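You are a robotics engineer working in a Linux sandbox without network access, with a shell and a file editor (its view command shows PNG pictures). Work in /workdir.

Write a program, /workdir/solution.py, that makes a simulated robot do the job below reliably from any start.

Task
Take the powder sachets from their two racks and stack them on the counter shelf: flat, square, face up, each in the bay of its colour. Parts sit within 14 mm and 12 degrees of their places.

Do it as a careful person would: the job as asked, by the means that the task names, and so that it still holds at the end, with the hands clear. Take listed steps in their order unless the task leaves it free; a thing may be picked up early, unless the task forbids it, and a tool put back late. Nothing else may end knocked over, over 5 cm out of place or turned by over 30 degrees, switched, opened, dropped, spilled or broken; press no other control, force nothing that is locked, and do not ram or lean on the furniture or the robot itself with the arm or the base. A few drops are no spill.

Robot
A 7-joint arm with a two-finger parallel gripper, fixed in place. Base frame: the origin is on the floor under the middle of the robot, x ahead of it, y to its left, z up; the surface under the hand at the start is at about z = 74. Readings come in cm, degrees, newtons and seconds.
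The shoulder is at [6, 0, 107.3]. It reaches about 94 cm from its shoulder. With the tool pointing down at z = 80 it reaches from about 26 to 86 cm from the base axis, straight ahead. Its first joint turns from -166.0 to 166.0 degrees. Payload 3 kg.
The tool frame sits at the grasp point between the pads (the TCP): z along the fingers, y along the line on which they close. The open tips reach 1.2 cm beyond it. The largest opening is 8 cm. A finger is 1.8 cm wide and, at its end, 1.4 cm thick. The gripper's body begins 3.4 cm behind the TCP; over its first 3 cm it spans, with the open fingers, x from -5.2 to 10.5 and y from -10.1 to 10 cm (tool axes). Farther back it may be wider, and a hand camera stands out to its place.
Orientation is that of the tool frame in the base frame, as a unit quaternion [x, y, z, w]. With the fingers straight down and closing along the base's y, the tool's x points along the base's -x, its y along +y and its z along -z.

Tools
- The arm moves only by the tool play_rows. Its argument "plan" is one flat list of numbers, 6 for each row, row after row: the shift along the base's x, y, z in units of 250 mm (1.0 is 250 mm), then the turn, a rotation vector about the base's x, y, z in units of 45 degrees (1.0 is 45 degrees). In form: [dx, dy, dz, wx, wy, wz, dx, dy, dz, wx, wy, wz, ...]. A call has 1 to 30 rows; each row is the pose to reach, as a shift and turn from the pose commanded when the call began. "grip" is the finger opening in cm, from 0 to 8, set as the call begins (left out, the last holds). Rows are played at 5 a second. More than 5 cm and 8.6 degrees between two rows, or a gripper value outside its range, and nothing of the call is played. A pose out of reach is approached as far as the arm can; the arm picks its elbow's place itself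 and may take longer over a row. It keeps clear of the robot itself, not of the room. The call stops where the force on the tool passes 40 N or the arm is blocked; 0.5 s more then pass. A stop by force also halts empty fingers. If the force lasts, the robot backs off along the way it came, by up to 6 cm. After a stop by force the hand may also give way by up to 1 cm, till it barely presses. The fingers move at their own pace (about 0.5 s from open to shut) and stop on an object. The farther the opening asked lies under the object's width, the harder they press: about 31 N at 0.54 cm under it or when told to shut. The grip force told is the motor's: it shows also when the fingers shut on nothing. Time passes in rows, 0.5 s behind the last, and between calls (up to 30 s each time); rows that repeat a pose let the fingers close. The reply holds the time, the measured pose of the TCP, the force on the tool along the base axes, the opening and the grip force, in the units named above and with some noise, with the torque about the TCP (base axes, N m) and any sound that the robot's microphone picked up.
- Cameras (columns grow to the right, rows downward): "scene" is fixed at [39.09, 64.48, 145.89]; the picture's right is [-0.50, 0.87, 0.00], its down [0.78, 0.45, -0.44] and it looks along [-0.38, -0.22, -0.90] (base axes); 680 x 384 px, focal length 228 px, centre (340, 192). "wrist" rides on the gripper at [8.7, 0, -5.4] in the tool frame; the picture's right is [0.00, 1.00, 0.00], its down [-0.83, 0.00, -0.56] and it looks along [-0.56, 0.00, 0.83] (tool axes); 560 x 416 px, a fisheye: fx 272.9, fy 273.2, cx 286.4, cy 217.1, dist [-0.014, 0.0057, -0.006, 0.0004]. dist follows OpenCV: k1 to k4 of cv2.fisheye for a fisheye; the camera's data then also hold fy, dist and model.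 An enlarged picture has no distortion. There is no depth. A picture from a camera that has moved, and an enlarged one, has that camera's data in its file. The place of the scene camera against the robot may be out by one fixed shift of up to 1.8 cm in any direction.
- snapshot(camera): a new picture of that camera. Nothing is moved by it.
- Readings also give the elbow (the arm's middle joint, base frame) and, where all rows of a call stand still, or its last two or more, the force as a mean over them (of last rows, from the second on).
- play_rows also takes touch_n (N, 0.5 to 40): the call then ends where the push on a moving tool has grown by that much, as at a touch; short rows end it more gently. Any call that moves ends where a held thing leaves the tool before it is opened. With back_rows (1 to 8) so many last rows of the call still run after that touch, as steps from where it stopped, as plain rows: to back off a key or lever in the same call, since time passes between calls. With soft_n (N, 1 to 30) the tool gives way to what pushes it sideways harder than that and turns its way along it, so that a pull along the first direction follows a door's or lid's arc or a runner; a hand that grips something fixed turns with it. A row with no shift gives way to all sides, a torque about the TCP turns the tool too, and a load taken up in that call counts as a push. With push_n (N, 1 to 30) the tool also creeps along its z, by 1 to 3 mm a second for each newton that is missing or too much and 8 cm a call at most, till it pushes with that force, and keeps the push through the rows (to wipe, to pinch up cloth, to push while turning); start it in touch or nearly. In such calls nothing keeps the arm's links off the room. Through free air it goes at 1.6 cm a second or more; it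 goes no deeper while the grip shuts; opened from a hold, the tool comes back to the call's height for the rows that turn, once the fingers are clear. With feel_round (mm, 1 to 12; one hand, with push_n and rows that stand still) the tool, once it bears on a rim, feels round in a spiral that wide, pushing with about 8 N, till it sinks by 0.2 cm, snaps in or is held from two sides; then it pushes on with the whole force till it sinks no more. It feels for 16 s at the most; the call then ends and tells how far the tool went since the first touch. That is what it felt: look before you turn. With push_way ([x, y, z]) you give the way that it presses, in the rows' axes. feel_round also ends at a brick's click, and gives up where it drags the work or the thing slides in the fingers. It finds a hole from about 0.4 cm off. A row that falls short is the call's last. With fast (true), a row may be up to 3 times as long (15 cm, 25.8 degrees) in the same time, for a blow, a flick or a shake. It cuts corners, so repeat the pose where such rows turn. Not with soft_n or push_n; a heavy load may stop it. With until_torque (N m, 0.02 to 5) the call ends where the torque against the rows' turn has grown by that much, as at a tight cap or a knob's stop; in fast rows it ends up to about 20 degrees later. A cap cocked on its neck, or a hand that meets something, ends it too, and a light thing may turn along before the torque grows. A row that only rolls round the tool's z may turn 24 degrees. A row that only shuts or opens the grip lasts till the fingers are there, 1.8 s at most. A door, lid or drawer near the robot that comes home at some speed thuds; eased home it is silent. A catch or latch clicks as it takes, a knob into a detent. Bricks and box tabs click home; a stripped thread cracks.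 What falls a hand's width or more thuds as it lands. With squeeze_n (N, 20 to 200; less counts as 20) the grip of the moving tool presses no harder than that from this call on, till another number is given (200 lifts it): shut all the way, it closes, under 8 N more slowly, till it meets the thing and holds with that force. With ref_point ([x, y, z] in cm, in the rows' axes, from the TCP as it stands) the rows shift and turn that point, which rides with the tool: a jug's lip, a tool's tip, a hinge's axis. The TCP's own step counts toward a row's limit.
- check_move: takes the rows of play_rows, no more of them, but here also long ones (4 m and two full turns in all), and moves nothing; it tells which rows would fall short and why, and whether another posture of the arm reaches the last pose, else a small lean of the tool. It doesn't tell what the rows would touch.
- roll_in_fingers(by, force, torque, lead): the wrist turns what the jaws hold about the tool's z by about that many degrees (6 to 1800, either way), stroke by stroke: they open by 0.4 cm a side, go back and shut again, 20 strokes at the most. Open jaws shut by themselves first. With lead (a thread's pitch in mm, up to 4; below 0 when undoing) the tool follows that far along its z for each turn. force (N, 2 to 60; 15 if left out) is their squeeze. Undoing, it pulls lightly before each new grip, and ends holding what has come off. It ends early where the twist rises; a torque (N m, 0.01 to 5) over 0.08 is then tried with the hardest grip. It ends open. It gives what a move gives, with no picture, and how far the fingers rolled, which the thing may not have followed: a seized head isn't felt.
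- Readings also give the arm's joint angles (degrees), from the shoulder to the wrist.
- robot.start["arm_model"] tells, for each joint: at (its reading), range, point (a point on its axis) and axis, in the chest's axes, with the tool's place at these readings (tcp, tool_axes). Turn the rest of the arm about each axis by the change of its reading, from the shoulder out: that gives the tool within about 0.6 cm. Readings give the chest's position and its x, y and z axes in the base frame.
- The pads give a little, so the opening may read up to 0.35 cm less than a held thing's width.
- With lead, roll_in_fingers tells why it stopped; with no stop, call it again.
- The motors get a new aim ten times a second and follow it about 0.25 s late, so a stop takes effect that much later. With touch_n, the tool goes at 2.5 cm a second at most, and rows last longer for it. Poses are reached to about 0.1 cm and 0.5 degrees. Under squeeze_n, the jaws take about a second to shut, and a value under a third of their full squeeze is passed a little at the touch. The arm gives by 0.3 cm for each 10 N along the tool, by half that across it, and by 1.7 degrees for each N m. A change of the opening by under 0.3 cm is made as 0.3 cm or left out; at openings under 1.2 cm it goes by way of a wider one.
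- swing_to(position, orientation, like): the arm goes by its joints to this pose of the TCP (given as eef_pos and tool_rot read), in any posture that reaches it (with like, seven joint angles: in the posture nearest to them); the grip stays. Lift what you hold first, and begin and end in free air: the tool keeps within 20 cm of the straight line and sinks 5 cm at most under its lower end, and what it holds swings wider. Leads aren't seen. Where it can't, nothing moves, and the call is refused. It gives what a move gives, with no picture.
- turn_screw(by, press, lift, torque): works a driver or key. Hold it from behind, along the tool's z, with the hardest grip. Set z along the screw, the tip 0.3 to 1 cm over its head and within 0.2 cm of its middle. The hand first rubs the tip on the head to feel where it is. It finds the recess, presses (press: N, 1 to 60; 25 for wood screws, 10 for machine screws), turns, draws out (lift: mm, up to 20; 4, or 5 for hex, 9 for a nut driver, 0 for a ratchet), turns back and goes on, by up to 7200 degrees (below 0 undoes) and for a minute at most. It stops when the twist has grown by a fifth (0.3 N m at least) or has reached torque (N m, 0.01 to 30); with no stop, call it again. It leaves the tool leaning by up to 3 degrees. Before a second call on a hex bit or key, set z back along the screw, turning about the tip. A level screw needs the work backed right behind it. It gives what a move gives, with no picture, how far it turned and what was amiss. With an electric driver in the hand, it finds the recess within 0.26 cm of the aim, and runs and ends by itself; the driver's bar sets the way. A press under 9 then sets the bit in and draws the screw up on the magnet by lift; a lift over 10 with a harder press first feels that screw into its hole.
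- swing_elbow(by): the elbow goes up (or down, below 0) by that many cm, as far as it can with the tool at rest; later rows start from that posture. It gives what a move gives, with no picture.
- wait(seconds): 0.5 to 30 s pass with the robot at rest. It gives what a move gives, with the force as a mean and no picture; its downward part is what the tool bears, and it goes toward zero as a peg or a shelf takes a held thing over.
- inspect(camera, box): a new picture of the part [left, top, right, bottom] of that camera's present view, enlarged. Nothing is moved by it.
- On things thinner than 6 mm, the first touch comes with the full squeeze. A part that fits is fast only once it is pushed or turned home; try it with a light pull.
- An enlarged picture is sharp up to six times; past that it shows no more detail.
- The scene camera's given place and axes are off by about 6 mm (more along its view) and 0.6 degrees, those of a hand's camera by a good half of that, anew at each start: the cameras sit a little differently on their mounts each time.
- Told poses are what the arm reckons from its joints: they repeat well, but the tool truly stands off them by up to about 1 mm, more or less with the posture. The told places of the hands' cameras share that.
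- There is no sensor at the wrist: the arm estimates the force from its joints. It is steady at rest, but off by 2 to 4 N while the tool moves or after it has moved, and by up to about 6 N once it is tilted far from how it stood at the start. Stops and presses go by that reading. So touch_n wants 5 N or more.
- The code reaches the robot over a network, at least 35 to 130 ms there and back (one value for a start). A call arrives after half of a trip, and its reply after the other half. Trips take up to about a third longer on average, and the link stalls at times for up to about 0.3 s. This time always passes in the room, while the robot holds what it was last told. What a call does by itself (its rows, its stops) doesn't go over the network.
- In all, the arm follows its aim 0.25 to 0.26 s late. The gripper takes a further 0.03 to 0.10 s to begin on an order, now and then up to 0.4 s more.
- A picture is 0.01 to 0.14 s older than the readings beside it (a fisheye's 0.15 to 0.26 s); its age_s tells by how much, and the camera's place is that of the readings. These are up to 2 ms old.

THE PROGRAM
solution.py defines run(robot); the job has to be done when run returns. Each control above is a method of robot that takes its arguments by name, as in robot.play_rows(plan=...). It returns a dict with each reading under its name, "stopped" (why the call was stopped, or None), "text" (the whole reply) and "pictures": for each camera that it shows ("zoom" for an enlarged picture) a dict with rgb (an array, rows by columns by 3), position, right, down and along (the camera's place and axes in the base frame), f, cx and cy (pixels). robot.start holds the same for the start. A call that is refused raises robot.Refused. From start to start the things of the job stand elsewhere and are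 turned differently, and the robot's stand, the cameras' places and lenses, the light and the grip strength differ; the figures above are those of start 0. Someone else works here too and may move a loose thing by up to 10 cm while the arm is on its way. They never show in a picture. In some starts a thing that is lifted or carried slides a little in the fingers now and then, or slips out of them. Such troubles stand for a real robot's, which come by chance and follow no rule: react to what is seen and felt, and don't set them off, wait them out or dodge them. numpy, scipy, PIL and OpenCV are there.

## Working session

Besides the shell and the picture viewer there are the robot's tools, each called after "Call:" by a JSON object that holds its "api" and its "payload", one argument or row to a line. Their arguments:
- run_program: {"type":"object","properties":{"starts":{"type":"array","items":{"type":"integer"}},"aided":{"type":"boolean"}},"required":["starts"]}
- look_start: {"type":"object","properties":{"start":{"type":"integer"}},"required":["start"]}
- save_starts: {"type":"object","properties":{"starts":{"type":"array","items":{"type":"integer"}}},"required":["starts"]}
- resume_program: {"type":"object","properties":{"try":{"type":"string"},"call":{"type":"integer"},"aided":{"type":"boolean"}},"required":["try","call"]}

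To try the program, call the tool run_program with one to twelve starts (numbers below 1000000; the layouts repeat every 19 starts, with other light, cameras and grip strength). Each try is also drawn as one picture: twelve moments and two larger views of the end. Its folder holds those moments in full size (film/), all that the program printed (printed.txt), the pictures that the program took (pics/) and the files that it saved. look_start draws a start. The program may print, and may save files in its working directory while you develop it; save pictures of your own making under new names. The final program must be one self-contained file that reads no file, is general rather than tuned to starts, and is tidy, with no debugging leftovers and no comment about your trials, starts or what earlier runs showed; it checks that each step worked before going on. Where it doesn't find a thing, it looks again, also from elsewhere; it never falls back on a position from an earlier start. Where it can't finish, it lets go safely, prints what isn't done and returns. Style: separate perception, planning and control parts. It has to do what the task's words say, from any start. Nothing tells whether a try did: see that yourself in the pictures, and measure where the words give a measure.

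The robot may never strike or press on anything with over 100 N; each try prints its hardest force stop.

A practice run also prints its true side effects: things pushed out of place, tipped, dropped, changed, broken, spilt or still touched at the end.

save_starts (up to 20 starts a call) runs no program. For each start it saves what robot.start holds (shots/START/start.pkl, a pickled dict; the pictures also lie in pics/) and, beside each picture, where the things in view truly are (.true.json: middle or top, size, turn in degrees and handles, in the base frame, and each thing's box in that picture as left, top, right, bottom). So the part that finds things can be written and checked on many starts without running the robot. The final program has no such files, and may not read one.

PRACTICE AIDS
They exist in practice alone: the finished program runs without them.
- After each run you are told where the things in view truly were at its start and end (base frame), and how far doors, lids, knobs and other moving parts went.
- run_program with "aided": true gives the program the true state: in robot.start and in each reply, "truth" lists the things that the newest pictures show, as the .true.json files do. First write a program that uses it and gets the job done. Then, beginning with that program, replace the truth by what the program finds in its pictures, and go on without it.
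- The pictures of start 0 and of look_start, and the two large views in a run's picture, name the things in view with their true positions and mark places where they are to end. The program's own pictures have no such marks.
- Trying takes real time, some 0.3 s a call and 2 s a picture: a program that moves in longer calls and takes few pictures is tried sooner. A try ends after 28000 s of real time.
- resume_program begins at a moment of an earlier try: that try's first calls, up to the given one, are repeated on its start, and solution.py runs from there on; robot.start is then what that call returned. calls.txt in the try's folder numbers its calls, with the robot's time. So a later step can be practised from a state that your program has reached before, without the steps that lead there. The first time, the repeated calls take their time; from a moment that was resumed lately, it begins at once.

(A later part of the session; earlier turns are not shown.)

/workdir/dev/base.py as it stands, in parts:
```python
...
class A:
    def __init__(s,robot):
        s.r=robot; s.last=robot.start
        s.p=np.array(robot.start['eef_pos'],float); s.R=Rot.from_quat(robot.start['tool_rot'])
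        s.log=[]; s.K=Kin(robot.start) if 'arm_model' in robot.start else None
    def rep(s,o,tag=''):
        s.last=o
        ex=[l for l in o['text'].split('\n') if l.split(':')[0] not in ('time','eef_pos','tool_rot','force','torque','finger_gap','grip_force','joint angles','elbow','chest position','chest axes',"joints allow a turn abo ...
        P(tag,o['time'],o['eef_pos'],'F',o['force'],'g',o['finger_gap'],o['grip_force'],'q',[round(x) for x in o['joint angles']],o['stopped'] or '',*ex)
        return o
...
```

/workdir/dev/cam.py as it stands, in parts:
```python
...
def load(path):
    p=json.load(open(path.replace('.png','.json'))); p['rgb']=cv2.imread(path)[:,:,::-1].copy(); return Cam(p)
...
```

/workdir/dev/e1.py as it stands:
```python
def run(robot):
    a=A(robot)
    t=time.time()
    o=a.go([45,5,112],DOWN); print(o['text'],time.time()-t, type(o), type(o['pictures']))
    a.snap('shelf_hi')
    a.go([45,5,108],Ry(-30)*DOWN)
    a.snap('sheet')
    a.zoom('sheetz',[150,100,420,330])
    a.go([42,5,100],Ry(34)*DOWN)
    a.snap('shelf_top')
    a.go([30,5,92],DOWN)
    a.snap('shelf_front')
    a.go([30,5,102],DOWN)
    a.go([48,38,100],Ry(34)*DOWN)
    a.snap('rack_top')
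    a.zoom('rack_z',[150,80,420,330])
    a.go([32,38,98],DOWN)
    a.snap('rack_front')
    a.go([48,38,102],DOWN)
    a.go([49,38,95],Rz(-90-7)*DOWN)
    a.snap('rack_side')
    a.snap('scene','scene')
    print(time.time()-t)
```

View /tmp/a.png

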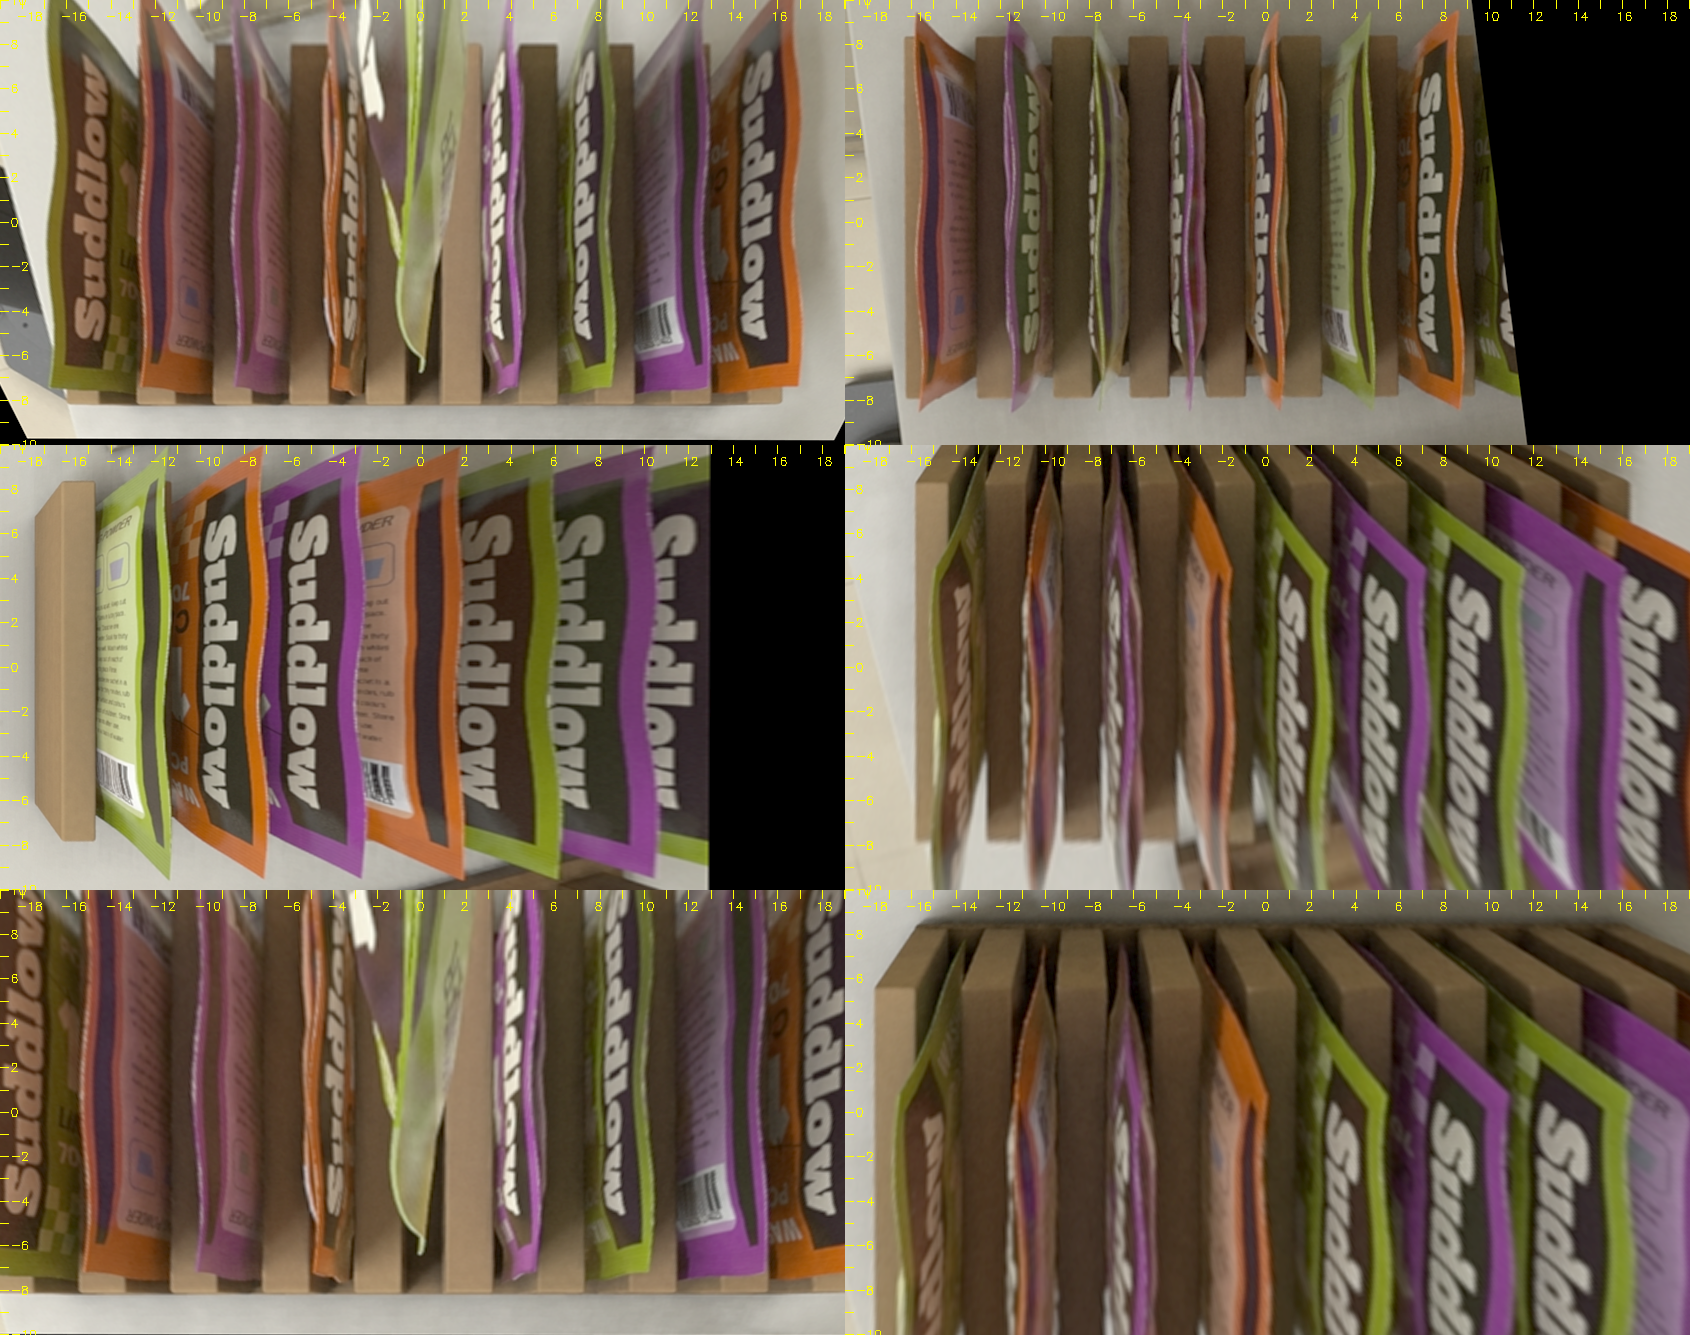

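```bash
mkdir -p /workdir/src; cd /workdir; cat > src/00_head.py <<'E'
"""Stack the powder sachets from their two racks in the bays of the counter shelf.

A sachet is wider than the gripper opens, so it is pinched by its faces at the
top edge, stood on its lower edge beside one wall of its bay, and then tipped
over with a finger under it until it lies face up.

Parts: shapes, perception, planning, control, the job.  Units: cm, degrees, N.
"""
from dataclasses import dataclass, field

import cv2
import numpy as np
from scipy.ndimage import map_coordinates, uniform_filter1d
from scipy.optimize import least_squares
from scipy.spatial.transform import Rotation

E
cat > src/10_shapes.py <<'E'
# =============================================================================
# Shapes
# =============================================================================

TABLE = 74.0
UP = np.array([0.0, 0.0, 1.0])
COLOURS = ("orange", "purple", "green")

LENGTH, WIDTH, THICK = 15.5, 9.6, 1.4           # a sachet

SLOTS, PITCH, SLOT_WIDTH = 9, 3.5, 1.7          # a rack: x runs along its slots' row
RACK_HALF, BLOCK_HALF = 16.3, 8.15
RACK_FLOOR, RACK_TOP = 74.5, 79.5
SACHET_TOP = RACK_FLOOR + WIDTH

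BAY_PITCH, WALL = 12.0, 0.6                     # the shelf: x runs from lip to back wall
BAY_DEEP, BAY_WIDE = 8.6, 5.7                   # half the inside of a bay
SHELF_FLOOR, LIP_TOP, WALL_TOP, BACK_TOP = 74.8, 76.4, 84.2, 85.0
WALL_KNEE = 1.7                                 # where the dividers' slope ends
LABEL_HALF, LABEL_LOW, LABEL_HIGH = 4.5, 81.0, 84.0

PALM, TIP = 3.4, 1.2                            # the hand's body behind, its tips beyond the TCP


def turn(axis, degrees):
    return Rotation.from_rotvec(np.radians(degrees) * np.asarray(axis, float)).as_matrix()


def wrap(degrees):
    return (degrees + 180.0) % 360.0 - 180.0


@dataclass
class Frame:
    """A place and its axes (columns) in the base frame."""
    origin: np.ndarray
    axes: np.ndarray

    @staticmethod
    def on_table(pose):
        """The frame of a thing that stands at (x, y, yaw); heights stay absolute."""
        return Frame(np.array([pose[0], pose[1], 0.0]), turn(UP, pose[2]))

    def to_base(self, points):
        return np.asarray(points, float) @ self.axes.T + self.origin

    def to_local(self, points):
        return (np.asarray(points, float) - self.origin) @ self.axes

    def shifted(self, shift):
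        return Frame(self.origin + shift, self.axes)


def box(x, y, z):
    """A solid as six half-spaces (normal, offset), from its three ranges."""
    return np.array([[-1, 0, 0, -min(x)], [1, 0, 0, max(x)], [0, -1, 0, -min(y)],
                     [0, 1, 0, max(y)], [0, 0, -1, -min(z)], [0, 0, 1, max(z)]], float)


def grid(*ranges):
    return np.stack(np.meshgrid(*ranges, indexing="ij"), -1)


def along_edges(edges, spacing):
    """Sample points on line segments, with the direction of the segment at each."""
    points, tangents = [], []
    for a, b in np.array(edges, float):
        length = np.linalg.norm(b - a)
        count = max(2, int(length / spacing))
        points.append(a + np.outer((np.arange(count) + 0.5) / count, b - a))
        tangents.append(np.tile((b - a) / length, (count, 1)))
    return np.vstack(points), np.vstack(tangents)


@dataclass
class Sachet:
    colour: str
    facing: int         # its printed face looks along (+1) or against (-1) the rack's x


@dataclass
class Rack:
    pose: np.ndarray
    slots: list = field(default_factory=lambda: [Sachet("", 0)] * SLOTS)

    @staticmethod
    def slot_x(slot):
        return (slot - (SLOTS - 1) / 2) * PITCH

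    def blocks(self):
        sides = [self.slot_x(k) + s * SLOT_WIDTH / 2 for k in range(SLOTS) for s in (-1, 1)]
        return np.reshape([-RACK_HALF] + sides + [RACK_HALF], (-1, 2))

    def solids(self):
        solids = [box(x, (-BLOCK_HALF, BLOCK_HALF), (TABLE, RACK_TOP)) for x in self.blocks()]
        for k, sachet in enumerate(self.slots):
            if sachet:
                x = self.slot_x(k)
                solids.append(box((x - 0.5, x + 0.5), (-LENGTH / 2, LENGTH / 2), (RACK_FLOOR, SACHET_TOP)))
        return solids

    def edges(self):
        y, z = BLOCK_HALF, RACK_TOP
        sides = [((x, -y, z), (x, y, z)) for x in self.blocks().ravel()]
        ends = [((a + 0.2, s * y, z), (b - 0.2, s * y, z)) for a, b in self.blocks() for s in (-1, 1)]
        return along_edges(sides + ends + ends, 0.8)

    def outline(self):
        corners = list(grid((-RACK_HALF, RACK_HALF), (-BLOCK_HALF, BLOCK_HALF), (TABLE, RACK_TOP)).reshape(-1, 3))
        corners += [(self.slot_x(k), s * LENGTH / 2, SACHET_TOP)
                    for k, sachet in enumerate(self.slots) if sachet for s in (-1, 1)]
        return np.array(corners)


@dataclass
class Shelf:
    pose: np.ndarray
    colours: list = field(default_factory=list)
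    counts: list = field(default_factory=lambda: [0, 0, 0])

    @staticmethod
    def bay_y(bay):
        return (1 - bay) * BAY_PITCH

    def level(self, bay):
        return SHELF_FLOOR + THICK * self.counts[bay]

    def solids(self):
        deep, wide = BAY_DEEP + WALL, 1.5 * BAY_PITCH + WALL / 2
        solids = [box((-deep, deep), (-wide, wide), (TABLE, SHELF_FLOOR)),
                  box((-deep, -BAY_DEEP), (-wide, wide), (TABLE, LIP_TOP)),
                  box((BAY_DEEP, deep), (-wide, wide), (TABLE, BACK_TOP))]
        slope = np.array([LIP_TOP - WALL_TOP, 0, WALL_KNEE + BAY_DEEP])
        slope /= np.linalg.norm(slope)
        for y in BAY_PITCH * np.arange(-1.5, 2):
            divider = box((-BAY_DEEP, BAY_DEEP), (y - WALL / 2, y + WALL / 2), (TABLE, WALL_TOP))
            solids.append(np.vstack([divider, np.append(slope, slope @ (WALL_KNEE, 0, WALL_TOP))]))
        for bay in range(3):
            y = self.bay_y(bay)
            solids.append(box((-8.2, 8.2), (y - 5.3, y + 5.3), (TABLE, self.level(bay))))
        return solids

    def edges(self):
        deep, wide = BAY_DEEP + WALL, 1.5 * BAY_PITCH + WALL / 2
        edges = [((x, -wide, z), (x, wide, z)) for x, z in
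                 ((-deep, LIP_TOP), (-BAY_DEEP, LIP_TOP), (BAY_DEEP, BACK_TOP), (deep, BACK_TOP))]
        for y in BAY_PITCH * np.arange(-1.5, 2):
            for side in (y - WALL / 2, y + WALL / 2):
                knee = (WALL_KNEE, side, WALL_TOP)
                edges += [((-BAY_DEEP, side, LIP_TOP), knee), (knee, (BAY_DEEP, side, WALL_TOP))]
        return along_edges(edges, 0.7)

    def outline(self):
        deep, wide = BAY_DEEP + WALL, 1.5 * BAY_PITCH + WALL / 2
        profile = ((-deep, TABLE), (-deep, LIP_TOP), (WALL_KNEE, WALL_TOP), (deep, BACK_TOP), (deep, TABLE))
        return np.array([(x, y, z) for x, z in profile for y in (-wide, wide)])


def hand_solids(opening):
    """The hand as its own camera sees it, in the tool frame."""
    fingers = [box((-1.3, 1.3), (s * (opening / 2 - 0.2), s * (opening / 2 + 3.0)), (-4, TIP + 0.2)) for s in (-1, 1)]
    return fingers + [box((-3.2, 3.2), (-11, 11), (-12, -PALM + 0.3))]


E
cat > src/20_view.py <<'E'
# =============================================================================
# Perception
# =============================================================================

def hidden(eye, points, solids):
    """Which of the points lie behind one of the convex solids, seen from the eye."""
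    rays = points - eye
    blocked = np.zeros(rays.shape[:-1], bool)
    for solid in solids:
        room = solid[:, 3] - 0.04 - solid[:, :3] @ eye
        rate = rays @ solid[:, :3].T
        rate[np.abs(rate) < 1e-9] = 1e-9
        cut = room / rate
        enter = np.where(rate < 0, cut, 0).max(-1)
        leave = np.where(rate > 0, cut, 1).min(-1)
        blocked |= np.maximum(enter, 0) < np.minimum(leave, 1)
    return blocked


class View:
    """A picture of the hand camera.  `mount` is the camera's error: turn (rad) and shift."""

    def __init__(self, reply, mount, held=None):
        picture = reply["pictures"]["wrist"]
        self.rgb = np.asarray(picture["rgb"], np.float32)
        self.log = np.log(cv2.GaussianBlur(self.rgb, (0, 0), 0.8) + 12.0)
        self.focal = np.array([picture["f"], picture.get("fy", picture["f"])])
        self.centre = np.array([picture["cx"], picture["cy"]])
        self.dist = picture["dist"]
        self.told = Frame(np.array(picture["position"], float),
                          np.array([picture["right"], picture["down"], picture["along"]], float).T)
        self.tool = Frame(np.array(reply["eef_pos"], float), Rotation.from_quat(reply["tool_rot"]).as_matrix())
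        self.hand = hand_solids(reply["finger_gap"]) + ([held] if held is not None else [])
        self.remount(mount)

    def remount(self, mount):
        self.camera = Frame(self.told.to_base(mount[3:]), self.told.axes @ Rotation.from_rotvec(mount[:3]).as_matrix())

    def project(self, points):
        local = self.camera.to_local(points)
        radius = np.hypot(local[..., 0], local[..., 1]) + 1e-9
        angle = np.arctan2(radius, local[..., 2])
        bent = angle * np.polyval([*self.dist[::-1], 1.0], np.minimum(angle, 1.3) ** 2)
        return self.centre + self.focal * local[..., :2] * (bent / radius)[..., None]

    def sees(self, points, things=()):
        """Which points are inside the picture and not behind the hand or one of the things."""
        pixels = self.project(points)
        seen = (pixels > 3).all(-1) & (pixels < np.array(self.rgb.shape[1::-1]) - 4).all(-1)
        seen &= np.linalg.norm((pixels - self.centre) / self.focal, axis=-1) < 1.0
        blockers = [(self.tool, self.hand)] + [(Frame.on_table(t.pose), t.solids()) for t in things]
        for frame, solids in blockers:
            seen[seen] = ~hidden(frame.to_local(self.camera.origin), frame.to_local(points[seen]), solids)
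        return seen

    @staticmethod
    def read(image, pixels):
        where = [pixels[..., 1], pixels[..., 0]]
        return np.stack([map_coordinates(image[..., c], where, order=1, mode="nearest") for c in range(3)], -1)

    def colours(self, points):
        return self.read(self.log, self.project(points))


class EdgeMatch:
    """The edge strength across each visible edge point of a thing, at its assumed pose."""
    STEP = 0.5

    def __init__(self, view, thing, others, reach):
        frame = Frame.on_table(thing.pose)
        local, tangents = thing.edges()
        seen = view.sees(frame.to_base(local), [thing, *others])
        self.view, self.local = view, local[seen]
        points = frame.to_base(self.local)
        self.pixels = view.project(points)
        along = view.project(frame.to_base(self.local + 0.05 * tangents[seen])) - self.pixels
        along /= np.linalg.norm(along, axis=1, keepdims=True) + 1e-9
        self.normals = along[:, ::-1] * (1, -1)
        self.slopes = np.stack([(self.offsets(thing.pose + step) / 0.02) for step in 0.02 * np.eye(3)], -1)
        span = np.abs(self.slopes) @ reach
        self.half = int((min(span.max(initial=0), 60) + 6) / self.STEP)
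        across = self.STEP * np.arange(-self.half, self.half + 1)
        line = self.pixels[:, None] + across[:, None] * self.normals[:, None]
        colour = np.mean([view.read(view.log, line + k * along[:, None]) for k in (-2, 0, 2)], 0)
        self.strength = np.linalg.norm(np.gradient(colour, self.STEP, axis=1), axis=-1)

    def offsets(self, pose):
        """How far the edges move in the picture, across themselves, if the thing is at `pose`."""
        moved = self.view.project(Frame.on_table(pose).to_base(self.local))
        return ((moved - self.pixels) * self.normals).sum(-1)

    def best_shift(self, reach):
        """The change of pose, within reach, that lays the most edges onto edges of the picture."""
        capped = self.strength / (self.strength + 0.06)
        sharp = capped - uniform_filter1d(capped, 17, axis=1)
        shifts = grid(*[np.arange(-r, r + 1e-6, s) for r, s in zip(reach, (0.15, 0.15, 0.6))]).reshape(-1, 3)
        score = np.zeros(len(shifts))
        for profile, slope in zip(sharp, self.slopes):
            index = np.rint(shifts @ slope / self.STEP).astype(int) + self.half
            score += profile[np.clip(index, 0, 2 * self.half)]
        return shifts[score.argmax()]

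    def lock(self, window):
        """Take for each point the strongest edge within `window` pixels."""
        width = int(window / self.STEP)
        part = self.strength[:, self.half - width:self.half + width + 1]
        best = part.argmax(1)
        inner = np.clip(best, 1, 2 * width - 1)
        left, peak, right = (part[np.arange(len(part)), inner + k] for k in (-1, 0, 1))
        fine = 0.5 * (right - left) / np.maximum(2 * peak - left - right, 1e-6)
        self.found = (inner - width + np.clip(fine, -1, 1)) * self.STEP
        self.weight = (best == inner) * (peak > 0.02) * peak / (peak + 0.05)
        return self

    def misfit(self, pose):
        return self.weight * (self.offsets(pose) - self.found)

    def support(self, pose):
        """The share of the edge points that have an edge of the picture right under them."""
        hits = (self.weight > 0) & (np.abs(self.offsets(pose) - self.found) < 1.0)
        return hits.sum() / max(len(hits), 80)


def fit_edges(view, thing, others=(), reach=(0.9, 0.9, 3.0)):
    """Move the thing's pose onto its edges in the picture; gives the support for the new pose."""
    thing.pose = thing.pose + EdgeMatch(view, thing, others, reach).best_shift(reach)
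    for window in (3.0, 2.5):
        match, prior = EdgeMatch(view, thing, others, np.zeros(3)).lock(window), thing.pose
        thing.pose = least_squares(lambda pose: np.append(match.misfit(pose), pose - prior), prior,
                                   loss="cauchy", f_scale=0.4, diff_step=1e-6).x
    return match.support(thing.pose)


def calibrate(views, shelf):
    """Find the hand camera's mounting error, and the shelf's pose, from views all round it."""
    spread = np.array([0.006] * 3 + [0.3] * 3)
    singles = [Shelf(shelf.pose.copy()) for _ in views]
    for view, single in zip(views, singles):
        fit_edges(view, single, reach=(1.5, 1.5, 4.2))
    guess = np.append(np.zeros(6), np.median([single.pose for single in singles], 0))

    def misfit(values):
        for view in views:
            view.remount(values[:6])
        return np.concatenate([match.misfit(values[6:]) for match in matches] + [0.5 * values[:6] / spread])

    for window in (3.0, 3.0, 2.5, 2.5):
        matches = [EdgeMatch(view, single, (), np.zeros(3)).lock(window) for view, single in zip(views, singles)]
        guess = least_squares(misfit, guess, loss="soft_l1", f_scale=0.4, x_scale=np.append(spread, (1, 1, 3))).x
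        misfit(guess)
        singles = [Shelf(guess[6:])] * len(views)
    shelf.pose = guess[6:]
    return guess[:6], min(match.support(shelf.pose) for match in matches)


E
cat > dev/lib.py <<'E'
import glob,pickle,sys,time,json
exec(''.join(open(f).read() for f in sorted(glob.glob('/workdir/src/*.py'))))
np.set_printoptions(precision=2,suppress=True,linewidth=200)
def survey(s,run='006'):
    L=pickle.load(open(f'/workdir/runs/{run}_start{s}/log.pkl','rb'))
    return dict(L)
def true_racks(s):
    t=json.load(open(f'/workdir/shots/{s%19}/pics/000_scene.true.json'))['things']
    c=np.array([x['centre'] for x in t]); out=[]
    for g in (c[:9],c[9:]):
        k=np.arange(len(g))-4; A=np.polyfit(k,g[:,:2],1)
        out.append(np.array([A[1,0],A[1,1],np.degrees(np.arctan2(A[0,1],A[0,0]))]))
    return out
def draw(view,things,sc=2):
    im=cv2.resize((255*(view.rgb[:,:,::-1]/255)**.75).astype(np.uint8),None,fx=sc,fy=sc,interpolation=cv2.INTER_CUBIC)
    for t in things:
        p=Frame.on_table(t.pose).to_base(t.edges()[0]); p=p[view.sees(p,things)]
        for u in view.project(p): cv2.circle(im,tuple(np.rint((u+.5)*sc-.5).astype(int)),1,(255,255,0),-1)
    return im
def mont(ims,cols,out='/tmp/a.png',sc=1):
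    h=max(i.shape[0] for i in ims); w=max(i.shape[1] for i in ims)
    rows=(len(ims)+cols-1)//cols
    M=np.zeros((rows*h,cols*w,3),np.uint8)
    for k,i in enumerate(ims):
        if i.ndim==2: i=np.dstack([i]*3)
        M[k//cols*h:k//cols*h+i.shape[0],k%cols*w:k%cols*w+i.shape[1]]=i
    cv2.imwrite(out,cv2.resize(M,None,fx=sc,fy=sc,interpolation=cv2.INTER_AREA) if sc!=1 else M)
E
cat > /tmp/t.py <<'E'
exec(open('dev/lib.py').read())
cal={}
for s in (0,1,5,9,11,12,13):
    D=survey(s); L,R=true_racks(s); d=L-R
    m=(L+R)/2; m[2]=np.degrees(np.arctan2(d[1],d[0]))-90
    views=[View(D[n],np.zeros(6)) for n in ('shelf0','shelf180','shelf90','shelfend')]
    best=None; t=time.time()
    for dx in (-4,0,4):
      for dy in (-4,0,4):
        for da in (-14,-7,0,7,14):
            sh=Shelf(m+[*Frame.on_table([0,0,m[2]]).to_base([dx,dy,0])[:2],da]); q=fit_edges(views[0],sh,reach=(2.1,2.1,3.6))
            if best is None or q>best[0]: best=(q,sh)
    sh=best[1]; p0=sh.pose.copy(); t1=time.time()
    mount,q=calibrate(views,sh)
    print(s,round(best[0],2),p0,sh.pose,np.degrees(mount[:3]),mount[3:],round(q,2),round(t1-t,1),round(time.time()-t1,1))
    cal[s]=(mount,sh.pose)
    for n,tp in (('Rtop',R),('Rhov1',R),('Rhov6',R),('Ltop',L),('Lhov1',L),('Lhov6',L)):
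        if n in D:
            r=Rack(tp+[.4,-.4,1.5]); q=fit_edges(View(D[n],mount),r,[sh]); print('    ',n,round(q,2),Frame.on_table(tp).to_local([*r.pose[:2],0])[:2],round(r.pose[2]-tp[2],2),end='')
    print()
    if s==5: mont([draw(v,[sh]) for v in views[:2]]+[draw(View(D[n],mount),[Rack(tp)]) for n,tp in (('Rhov1',R),('Lhov6',L))],2,sc=.85)
pickle.dump(cal,open('/tmp/cal.pkl','wb'))
E
python3 /tmp/t.py
```

```text
Traceback (most recent call last):
  File "/tmp/t.py", line 6, in <module>
    views=[View(D[n],np.zeros(6)) for n in ('shelf0','shelf180','shelf90','shelfend')]
           ~~~~^^^^^^^^^^^^^^^^^^
  File "<string>", line 212, in __init__
KeyError: 'eef_pos'
```

View /tmp/a.png

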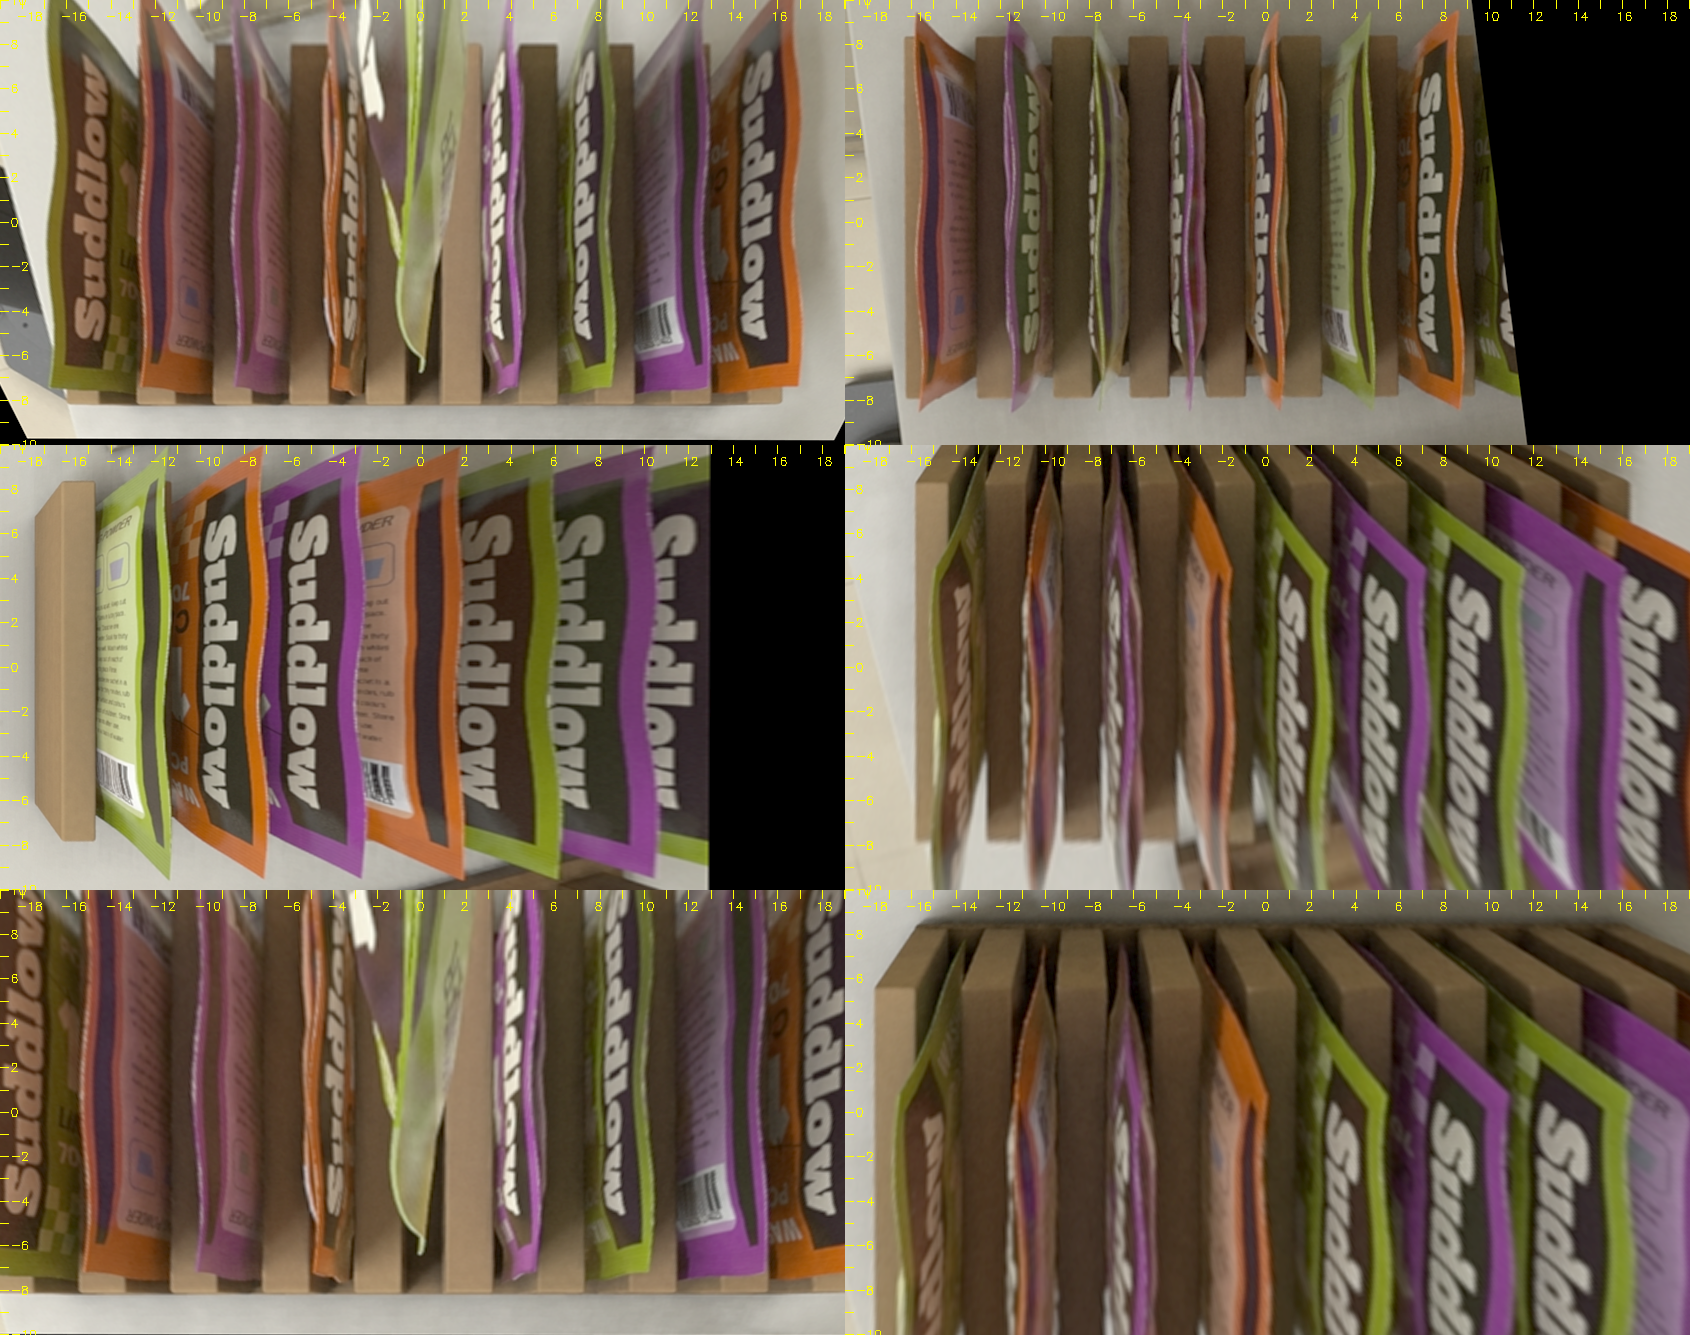

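```bash
cd /workdir; python3 - <<'E'
s=open('src/20_view.py').read()
s=s.replace('''    def __init__(self, reply, mount, held=None):
        picture = reply["pictures"]["wrist"]
''','''    def __init__(self, picture, tool, hand, mount):
''')
s=s.replace('''        self.tool = Frame(np.array(reply["eef_pos"], float), Rotation.from_quat(reply["tool_rot"]).as_matrix())
        self.hand = hand_solids(reply["finger_gap"]) + ([held] if held is not None else [])
''','''        self.tool, self.hand = tool, hand
''')
open('src/20_view.py','w').write(s)
s=open('dev/lib.py').read()
s+='''def mkview(D,n,mount=np.zeros(6),gap=8):
    st=D['start']; f=lambda p:Frame(np.array(p['position'],float),np.array([p['right'],p['down'],p['along']],float).T)
    c0=f(st['pictures']['wrist']); T0=Frame(np.array(st['eef_pos']),Rotation.from_quat(st['tool_rot']).as_matrix())
    c=f(D[n]['pictures']['wrist'])
    tool=Frame(c.to_base(c0.to_local(T0.origin)),c.axes@c0.axes.T@T0.axes)
    return View(D[n]['pictures']['wrist'],tool,hand_solids(gap),mount)
'''
open('dev/lib.py','w').write(s)
E
sed -i 's/View(D\[n\],/mkview(D,n,/g' /tmp/t.py; python3 /tmp/t.py; python3 -c "
import pickle
L=pickle.load(open('/workdir/runs/006_start5/log.pkl','rb')); o=L[3][1]; print(o.keys(), o['text'])"
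```

```text
0 0.41 [47.69 33.27 45.25] [48.   32.29 44.71] [-0.11 -0.01  0.48] [-0.36  0.05  0.03] 0.65 2.6 0.4
     Rtop 0.71 [ 0.09 -0.15] -0.15     Rhov1 0.72 [ 0.08 -0.29] -0.35     Rhov6 0.75 [ 0.11 -0.26] -0.28     Ltop 0.73 [ 0.07 -0.16] -0.29     Lhov1 0.78 [ 0.07 -0.28] -0.13     Lhov6 0.78 [ 0.09 -0.18] -0.12
1 0.67 [33.14 39.09 45.23] [33.6  39.29 45.14] [-0.12 -0.12 -0.04] [-0.23  0.19  0.46] 0.74 2.5 0.3
     Rtop 0.75 [-0.12  0.04] 0.31     Rhov1 0.84 [-0.1  0. ] 0.2     Rhov6 0.86 [-0.09 -0.09] 0.24     Ltop 0.79 [-0.2   0.02] 0.12     Lhov1 0.87 [-0.12 -0.03] 0.01     Lhov6 0.84 [-0.09 -0.06] 0.1
5 0.73 [47.91 46.28 44.96] [47.92 46.56 44.95] [-0.01 -0.03  0.06] [0.24 0.16 0.  ] 0.68 2.6 0.3
     Rtop 0.7 [ 0.09 -0.01] -0.01     Rhov1 0.8 [ 0.07 -0.12] -0.03     Rhov6 0.86 [ 0.1  -0.15] -0.04     Lhov1 0.79 [ 0.16 -0.08] 0.03     Lhov6 0.78 [ 0.16 -0.15] -0.0
9 0.5 [45.13 50.08 44.85] [44.58 50.19 44.7 ] [-0.98 -0.09  0.03] [ 0.52 -0.59 -0.23] 0.19 2.5 0.3
     Rtop 0.55 [-0.07  0.02] -0.2     Rhov1 0.57 [ 0.02 -0.54] -0.06     Rhov6 0.54 [ 0.04 -0.45] -0.29     Lhov1 0.53 [-0.02 -0.47] -0.05     Lhov6 0.51 [-0.04 -0.62] -0.17
11 0.64 [54.42 25.59 44.98] [54.89 25.03 45.2 ] [ 0.46  0.18 -0.22] [-0.16  0.16  0.22] 0.73 2.6 0.4
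     Rtop 0.78 [-0.24 -0.11] 0.25     Rhov1 0.84 [-0.18 -0.15] 0.16     Rhov6 0.87 [-0.13 -0.19] 0.18     Ltop 0.79 [-0.16 -0.1 ] 0.3     Lhov1 0.88 [-0.09 -0.13] 0.18     Lhov6 0.73 [-0.08 -0.24] 0.31
12 0.61 [46.56  9.53 -0.1 ] [46.71  9.11  0.28] [-0.06  0.17 -0.37] [-0.47  0.18 -0.09] 0.7 2.5 0.3
     Rtop 0.75 [0.01 0.17] 0.17     Rhov1 0.72 [0.04 0.18] 0.13     Rhov6 0.73 [0.11 0.06] 0.26     Ltop 0.7 [-0.04  0.2 ] 0.42     Lhov1 0.75 [0.02 0.1 ] 0.23     Lhov6 0.72 [ 0.08 -0.01] 0.26
13 0.54 [40.68 46.24 44.85] [40.99 46.37 44.64] [0.85 0.65 0.25] [-0.64  0.79  0.3 ] 0.3 2.5 0.4
     Rtop 0.65 [-0.27 -0.28] -0.04     Rhov1 0.6 [ 0.08 -0.06] 0.18     Rhov6 0.68 [ 0.08 -0.06] 0.01     Ltop 0.68 [-0.16 -0.25] 0.09     Lhov1 0.64 [0.11 0.05] 0.19     Lhov6 0.69 [ 0.2  -0.35] -0.19
dict_keys(['stopped', 'text', 'taken', 'truth', 'pictures']) taken
```

```bash
cd /workdir; cat > /tmp/t2.py <<'E'
exec(open('dev/lib.py').read())
cal=pickle.load(open('/tmp/cal.pkl','rb'))
names=['LIP_TOP','WALL_TOP','WALL_KNEE','SLOPE0','WALL','BAY_DEEP']
def edges(d):
    lip,wt,knee,s0,W,BD=d; deep=9.2; wide=18.3
    E=[((x,-wide,z),(x,wide,z)) for x,z in ((-deep,lip),(-BD,lip),(BD,85),(deep,85))]
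    for y in 12*np.arange(-1.5,2):
        for side in (y-W/2,y+W/2):
            k=(knee,side,wt); E+=[((-BD,side,s0),k),(k,(BD,side,wt))]
    P=[];T=[]
    for i,(a,b) in enumerate(np.array(E,float)):
        n=50 if i<4 else 14
        P.append(a+np.outer((np.arange(n)+.5)/n,b-a)); T.append(np.tile((b-a)/np.linalg.norm(b-a),(n,1)))
    return np.vstack(P),np.vstack(T)
for s in (0,1,5,11,12):
    D=survey(s); mount,pose=cal[s]; d=np.array([76.4,84.2,1.7,76.4,.6,8.6])
    views=[mkview(D,n,mount) for n in ('shelf0','shelf180','shelf90','shelfend','over','Rfront','Lfront2','Rhov6')]
    x=np.r_[mount,pose,d]
    for it in range(5):
        sh=Shelf(x[6:9]); sh.edges=lambda:edges(x[9:]); sh.solids=lambda:[b-[0,0,0,.15] for b in Shelf(x[6:9]).solids()]
        M=[EdgeMatch(v,sh,(),np.zeros(3)).lock(2.5) for v in views]
        S=[v.sees(Frame.on_table(sh.pose).to_base(sh.edges()[0]),[sh]) for v in views]
        def f(x):
            P=edges(x[9:])[0]; r=[]
            for v,m,se in zip(views,M,S):
                v.remount(x[:6]); m.local=P[se]; r.append(m.misfit(x[6:9]))
            return np.concatenate(r)
        x=least_squares(f,x,loss='cauchy',f_scale=.4,x_scale='jac').x; f(x)
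    print(s,np.degrees(x[:3]),x[3:6],x[6:9],x[9:],[round(m.support(x[6:9]),2) for m in M])
    if s==12: mont([draw(v,[sh]) for v in views[:4]],2,sc=.85)
E
python3 /tmp/t2.py
```

```text
0 [-0.26  0.04  0.2 ] [-0.37  0.04 -0.06] [48.04 32.28 45.  ] [76.43 84.28  1.69 76.53  0.68  8.55] [np.float64(0.82), np.float64(0.7), np.float64(0.73), np.float64(0.7), np.float64(0.67), np.float64(0.76), np.float64(0.8), np.float64(0.66)]
1 [-0.23 -0.25  0.08] [-0.18  0.2   0.34] [33.62 39.31 44.99] [76.55 84.35  1.74 76.6   0.64  8.58] [np.float64(0.85), np.float64(0.8), np.float64(0.81), np.float64(0.75), np.float64(0.72), np.float64(0.74), np.float64(0.77), np.float64(0.69)]
5 [ 0.08 -0.14  0.  ] [0.31 0.22 0.01] [47.91 46.55 44.96] [76.39 84.25  1.78 76.5   0.68  8.51] [np.float64(0.83), np.float64(0.7), np.float64(0.77), np.float64(0.77), np.float64(0.64), np.float64(0.67), np.float64(0.78), np.float64(0.63)]
11 [ 0.3  -0.02 -0.04] [-0.07  0.12  0.15] [54.89 25.05 44.95] [76.51 84.31  1.74 76.5   0.64  8.57] [np.float64(0.88), np.float64(0.78), np.float64(0.79), np.float64(0.75), np.float64(0.74), np.float64(0.68), np.float64(0.73), np.float64(0.66)]
12 [-0.11 -0.01 -0.1 ] [-0.4   0.23 -0.19] [46.73  9.11 -0.02] [76.55 84.39  1.71 76.6   0.6   8.54] [np.float64(0.79), np.float64(0.83), np.float64(0.69), np.float64(0.8), np.float64(0.69), np.float64(0.66), np.float64(0.72), np.float64(0.55)]
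```

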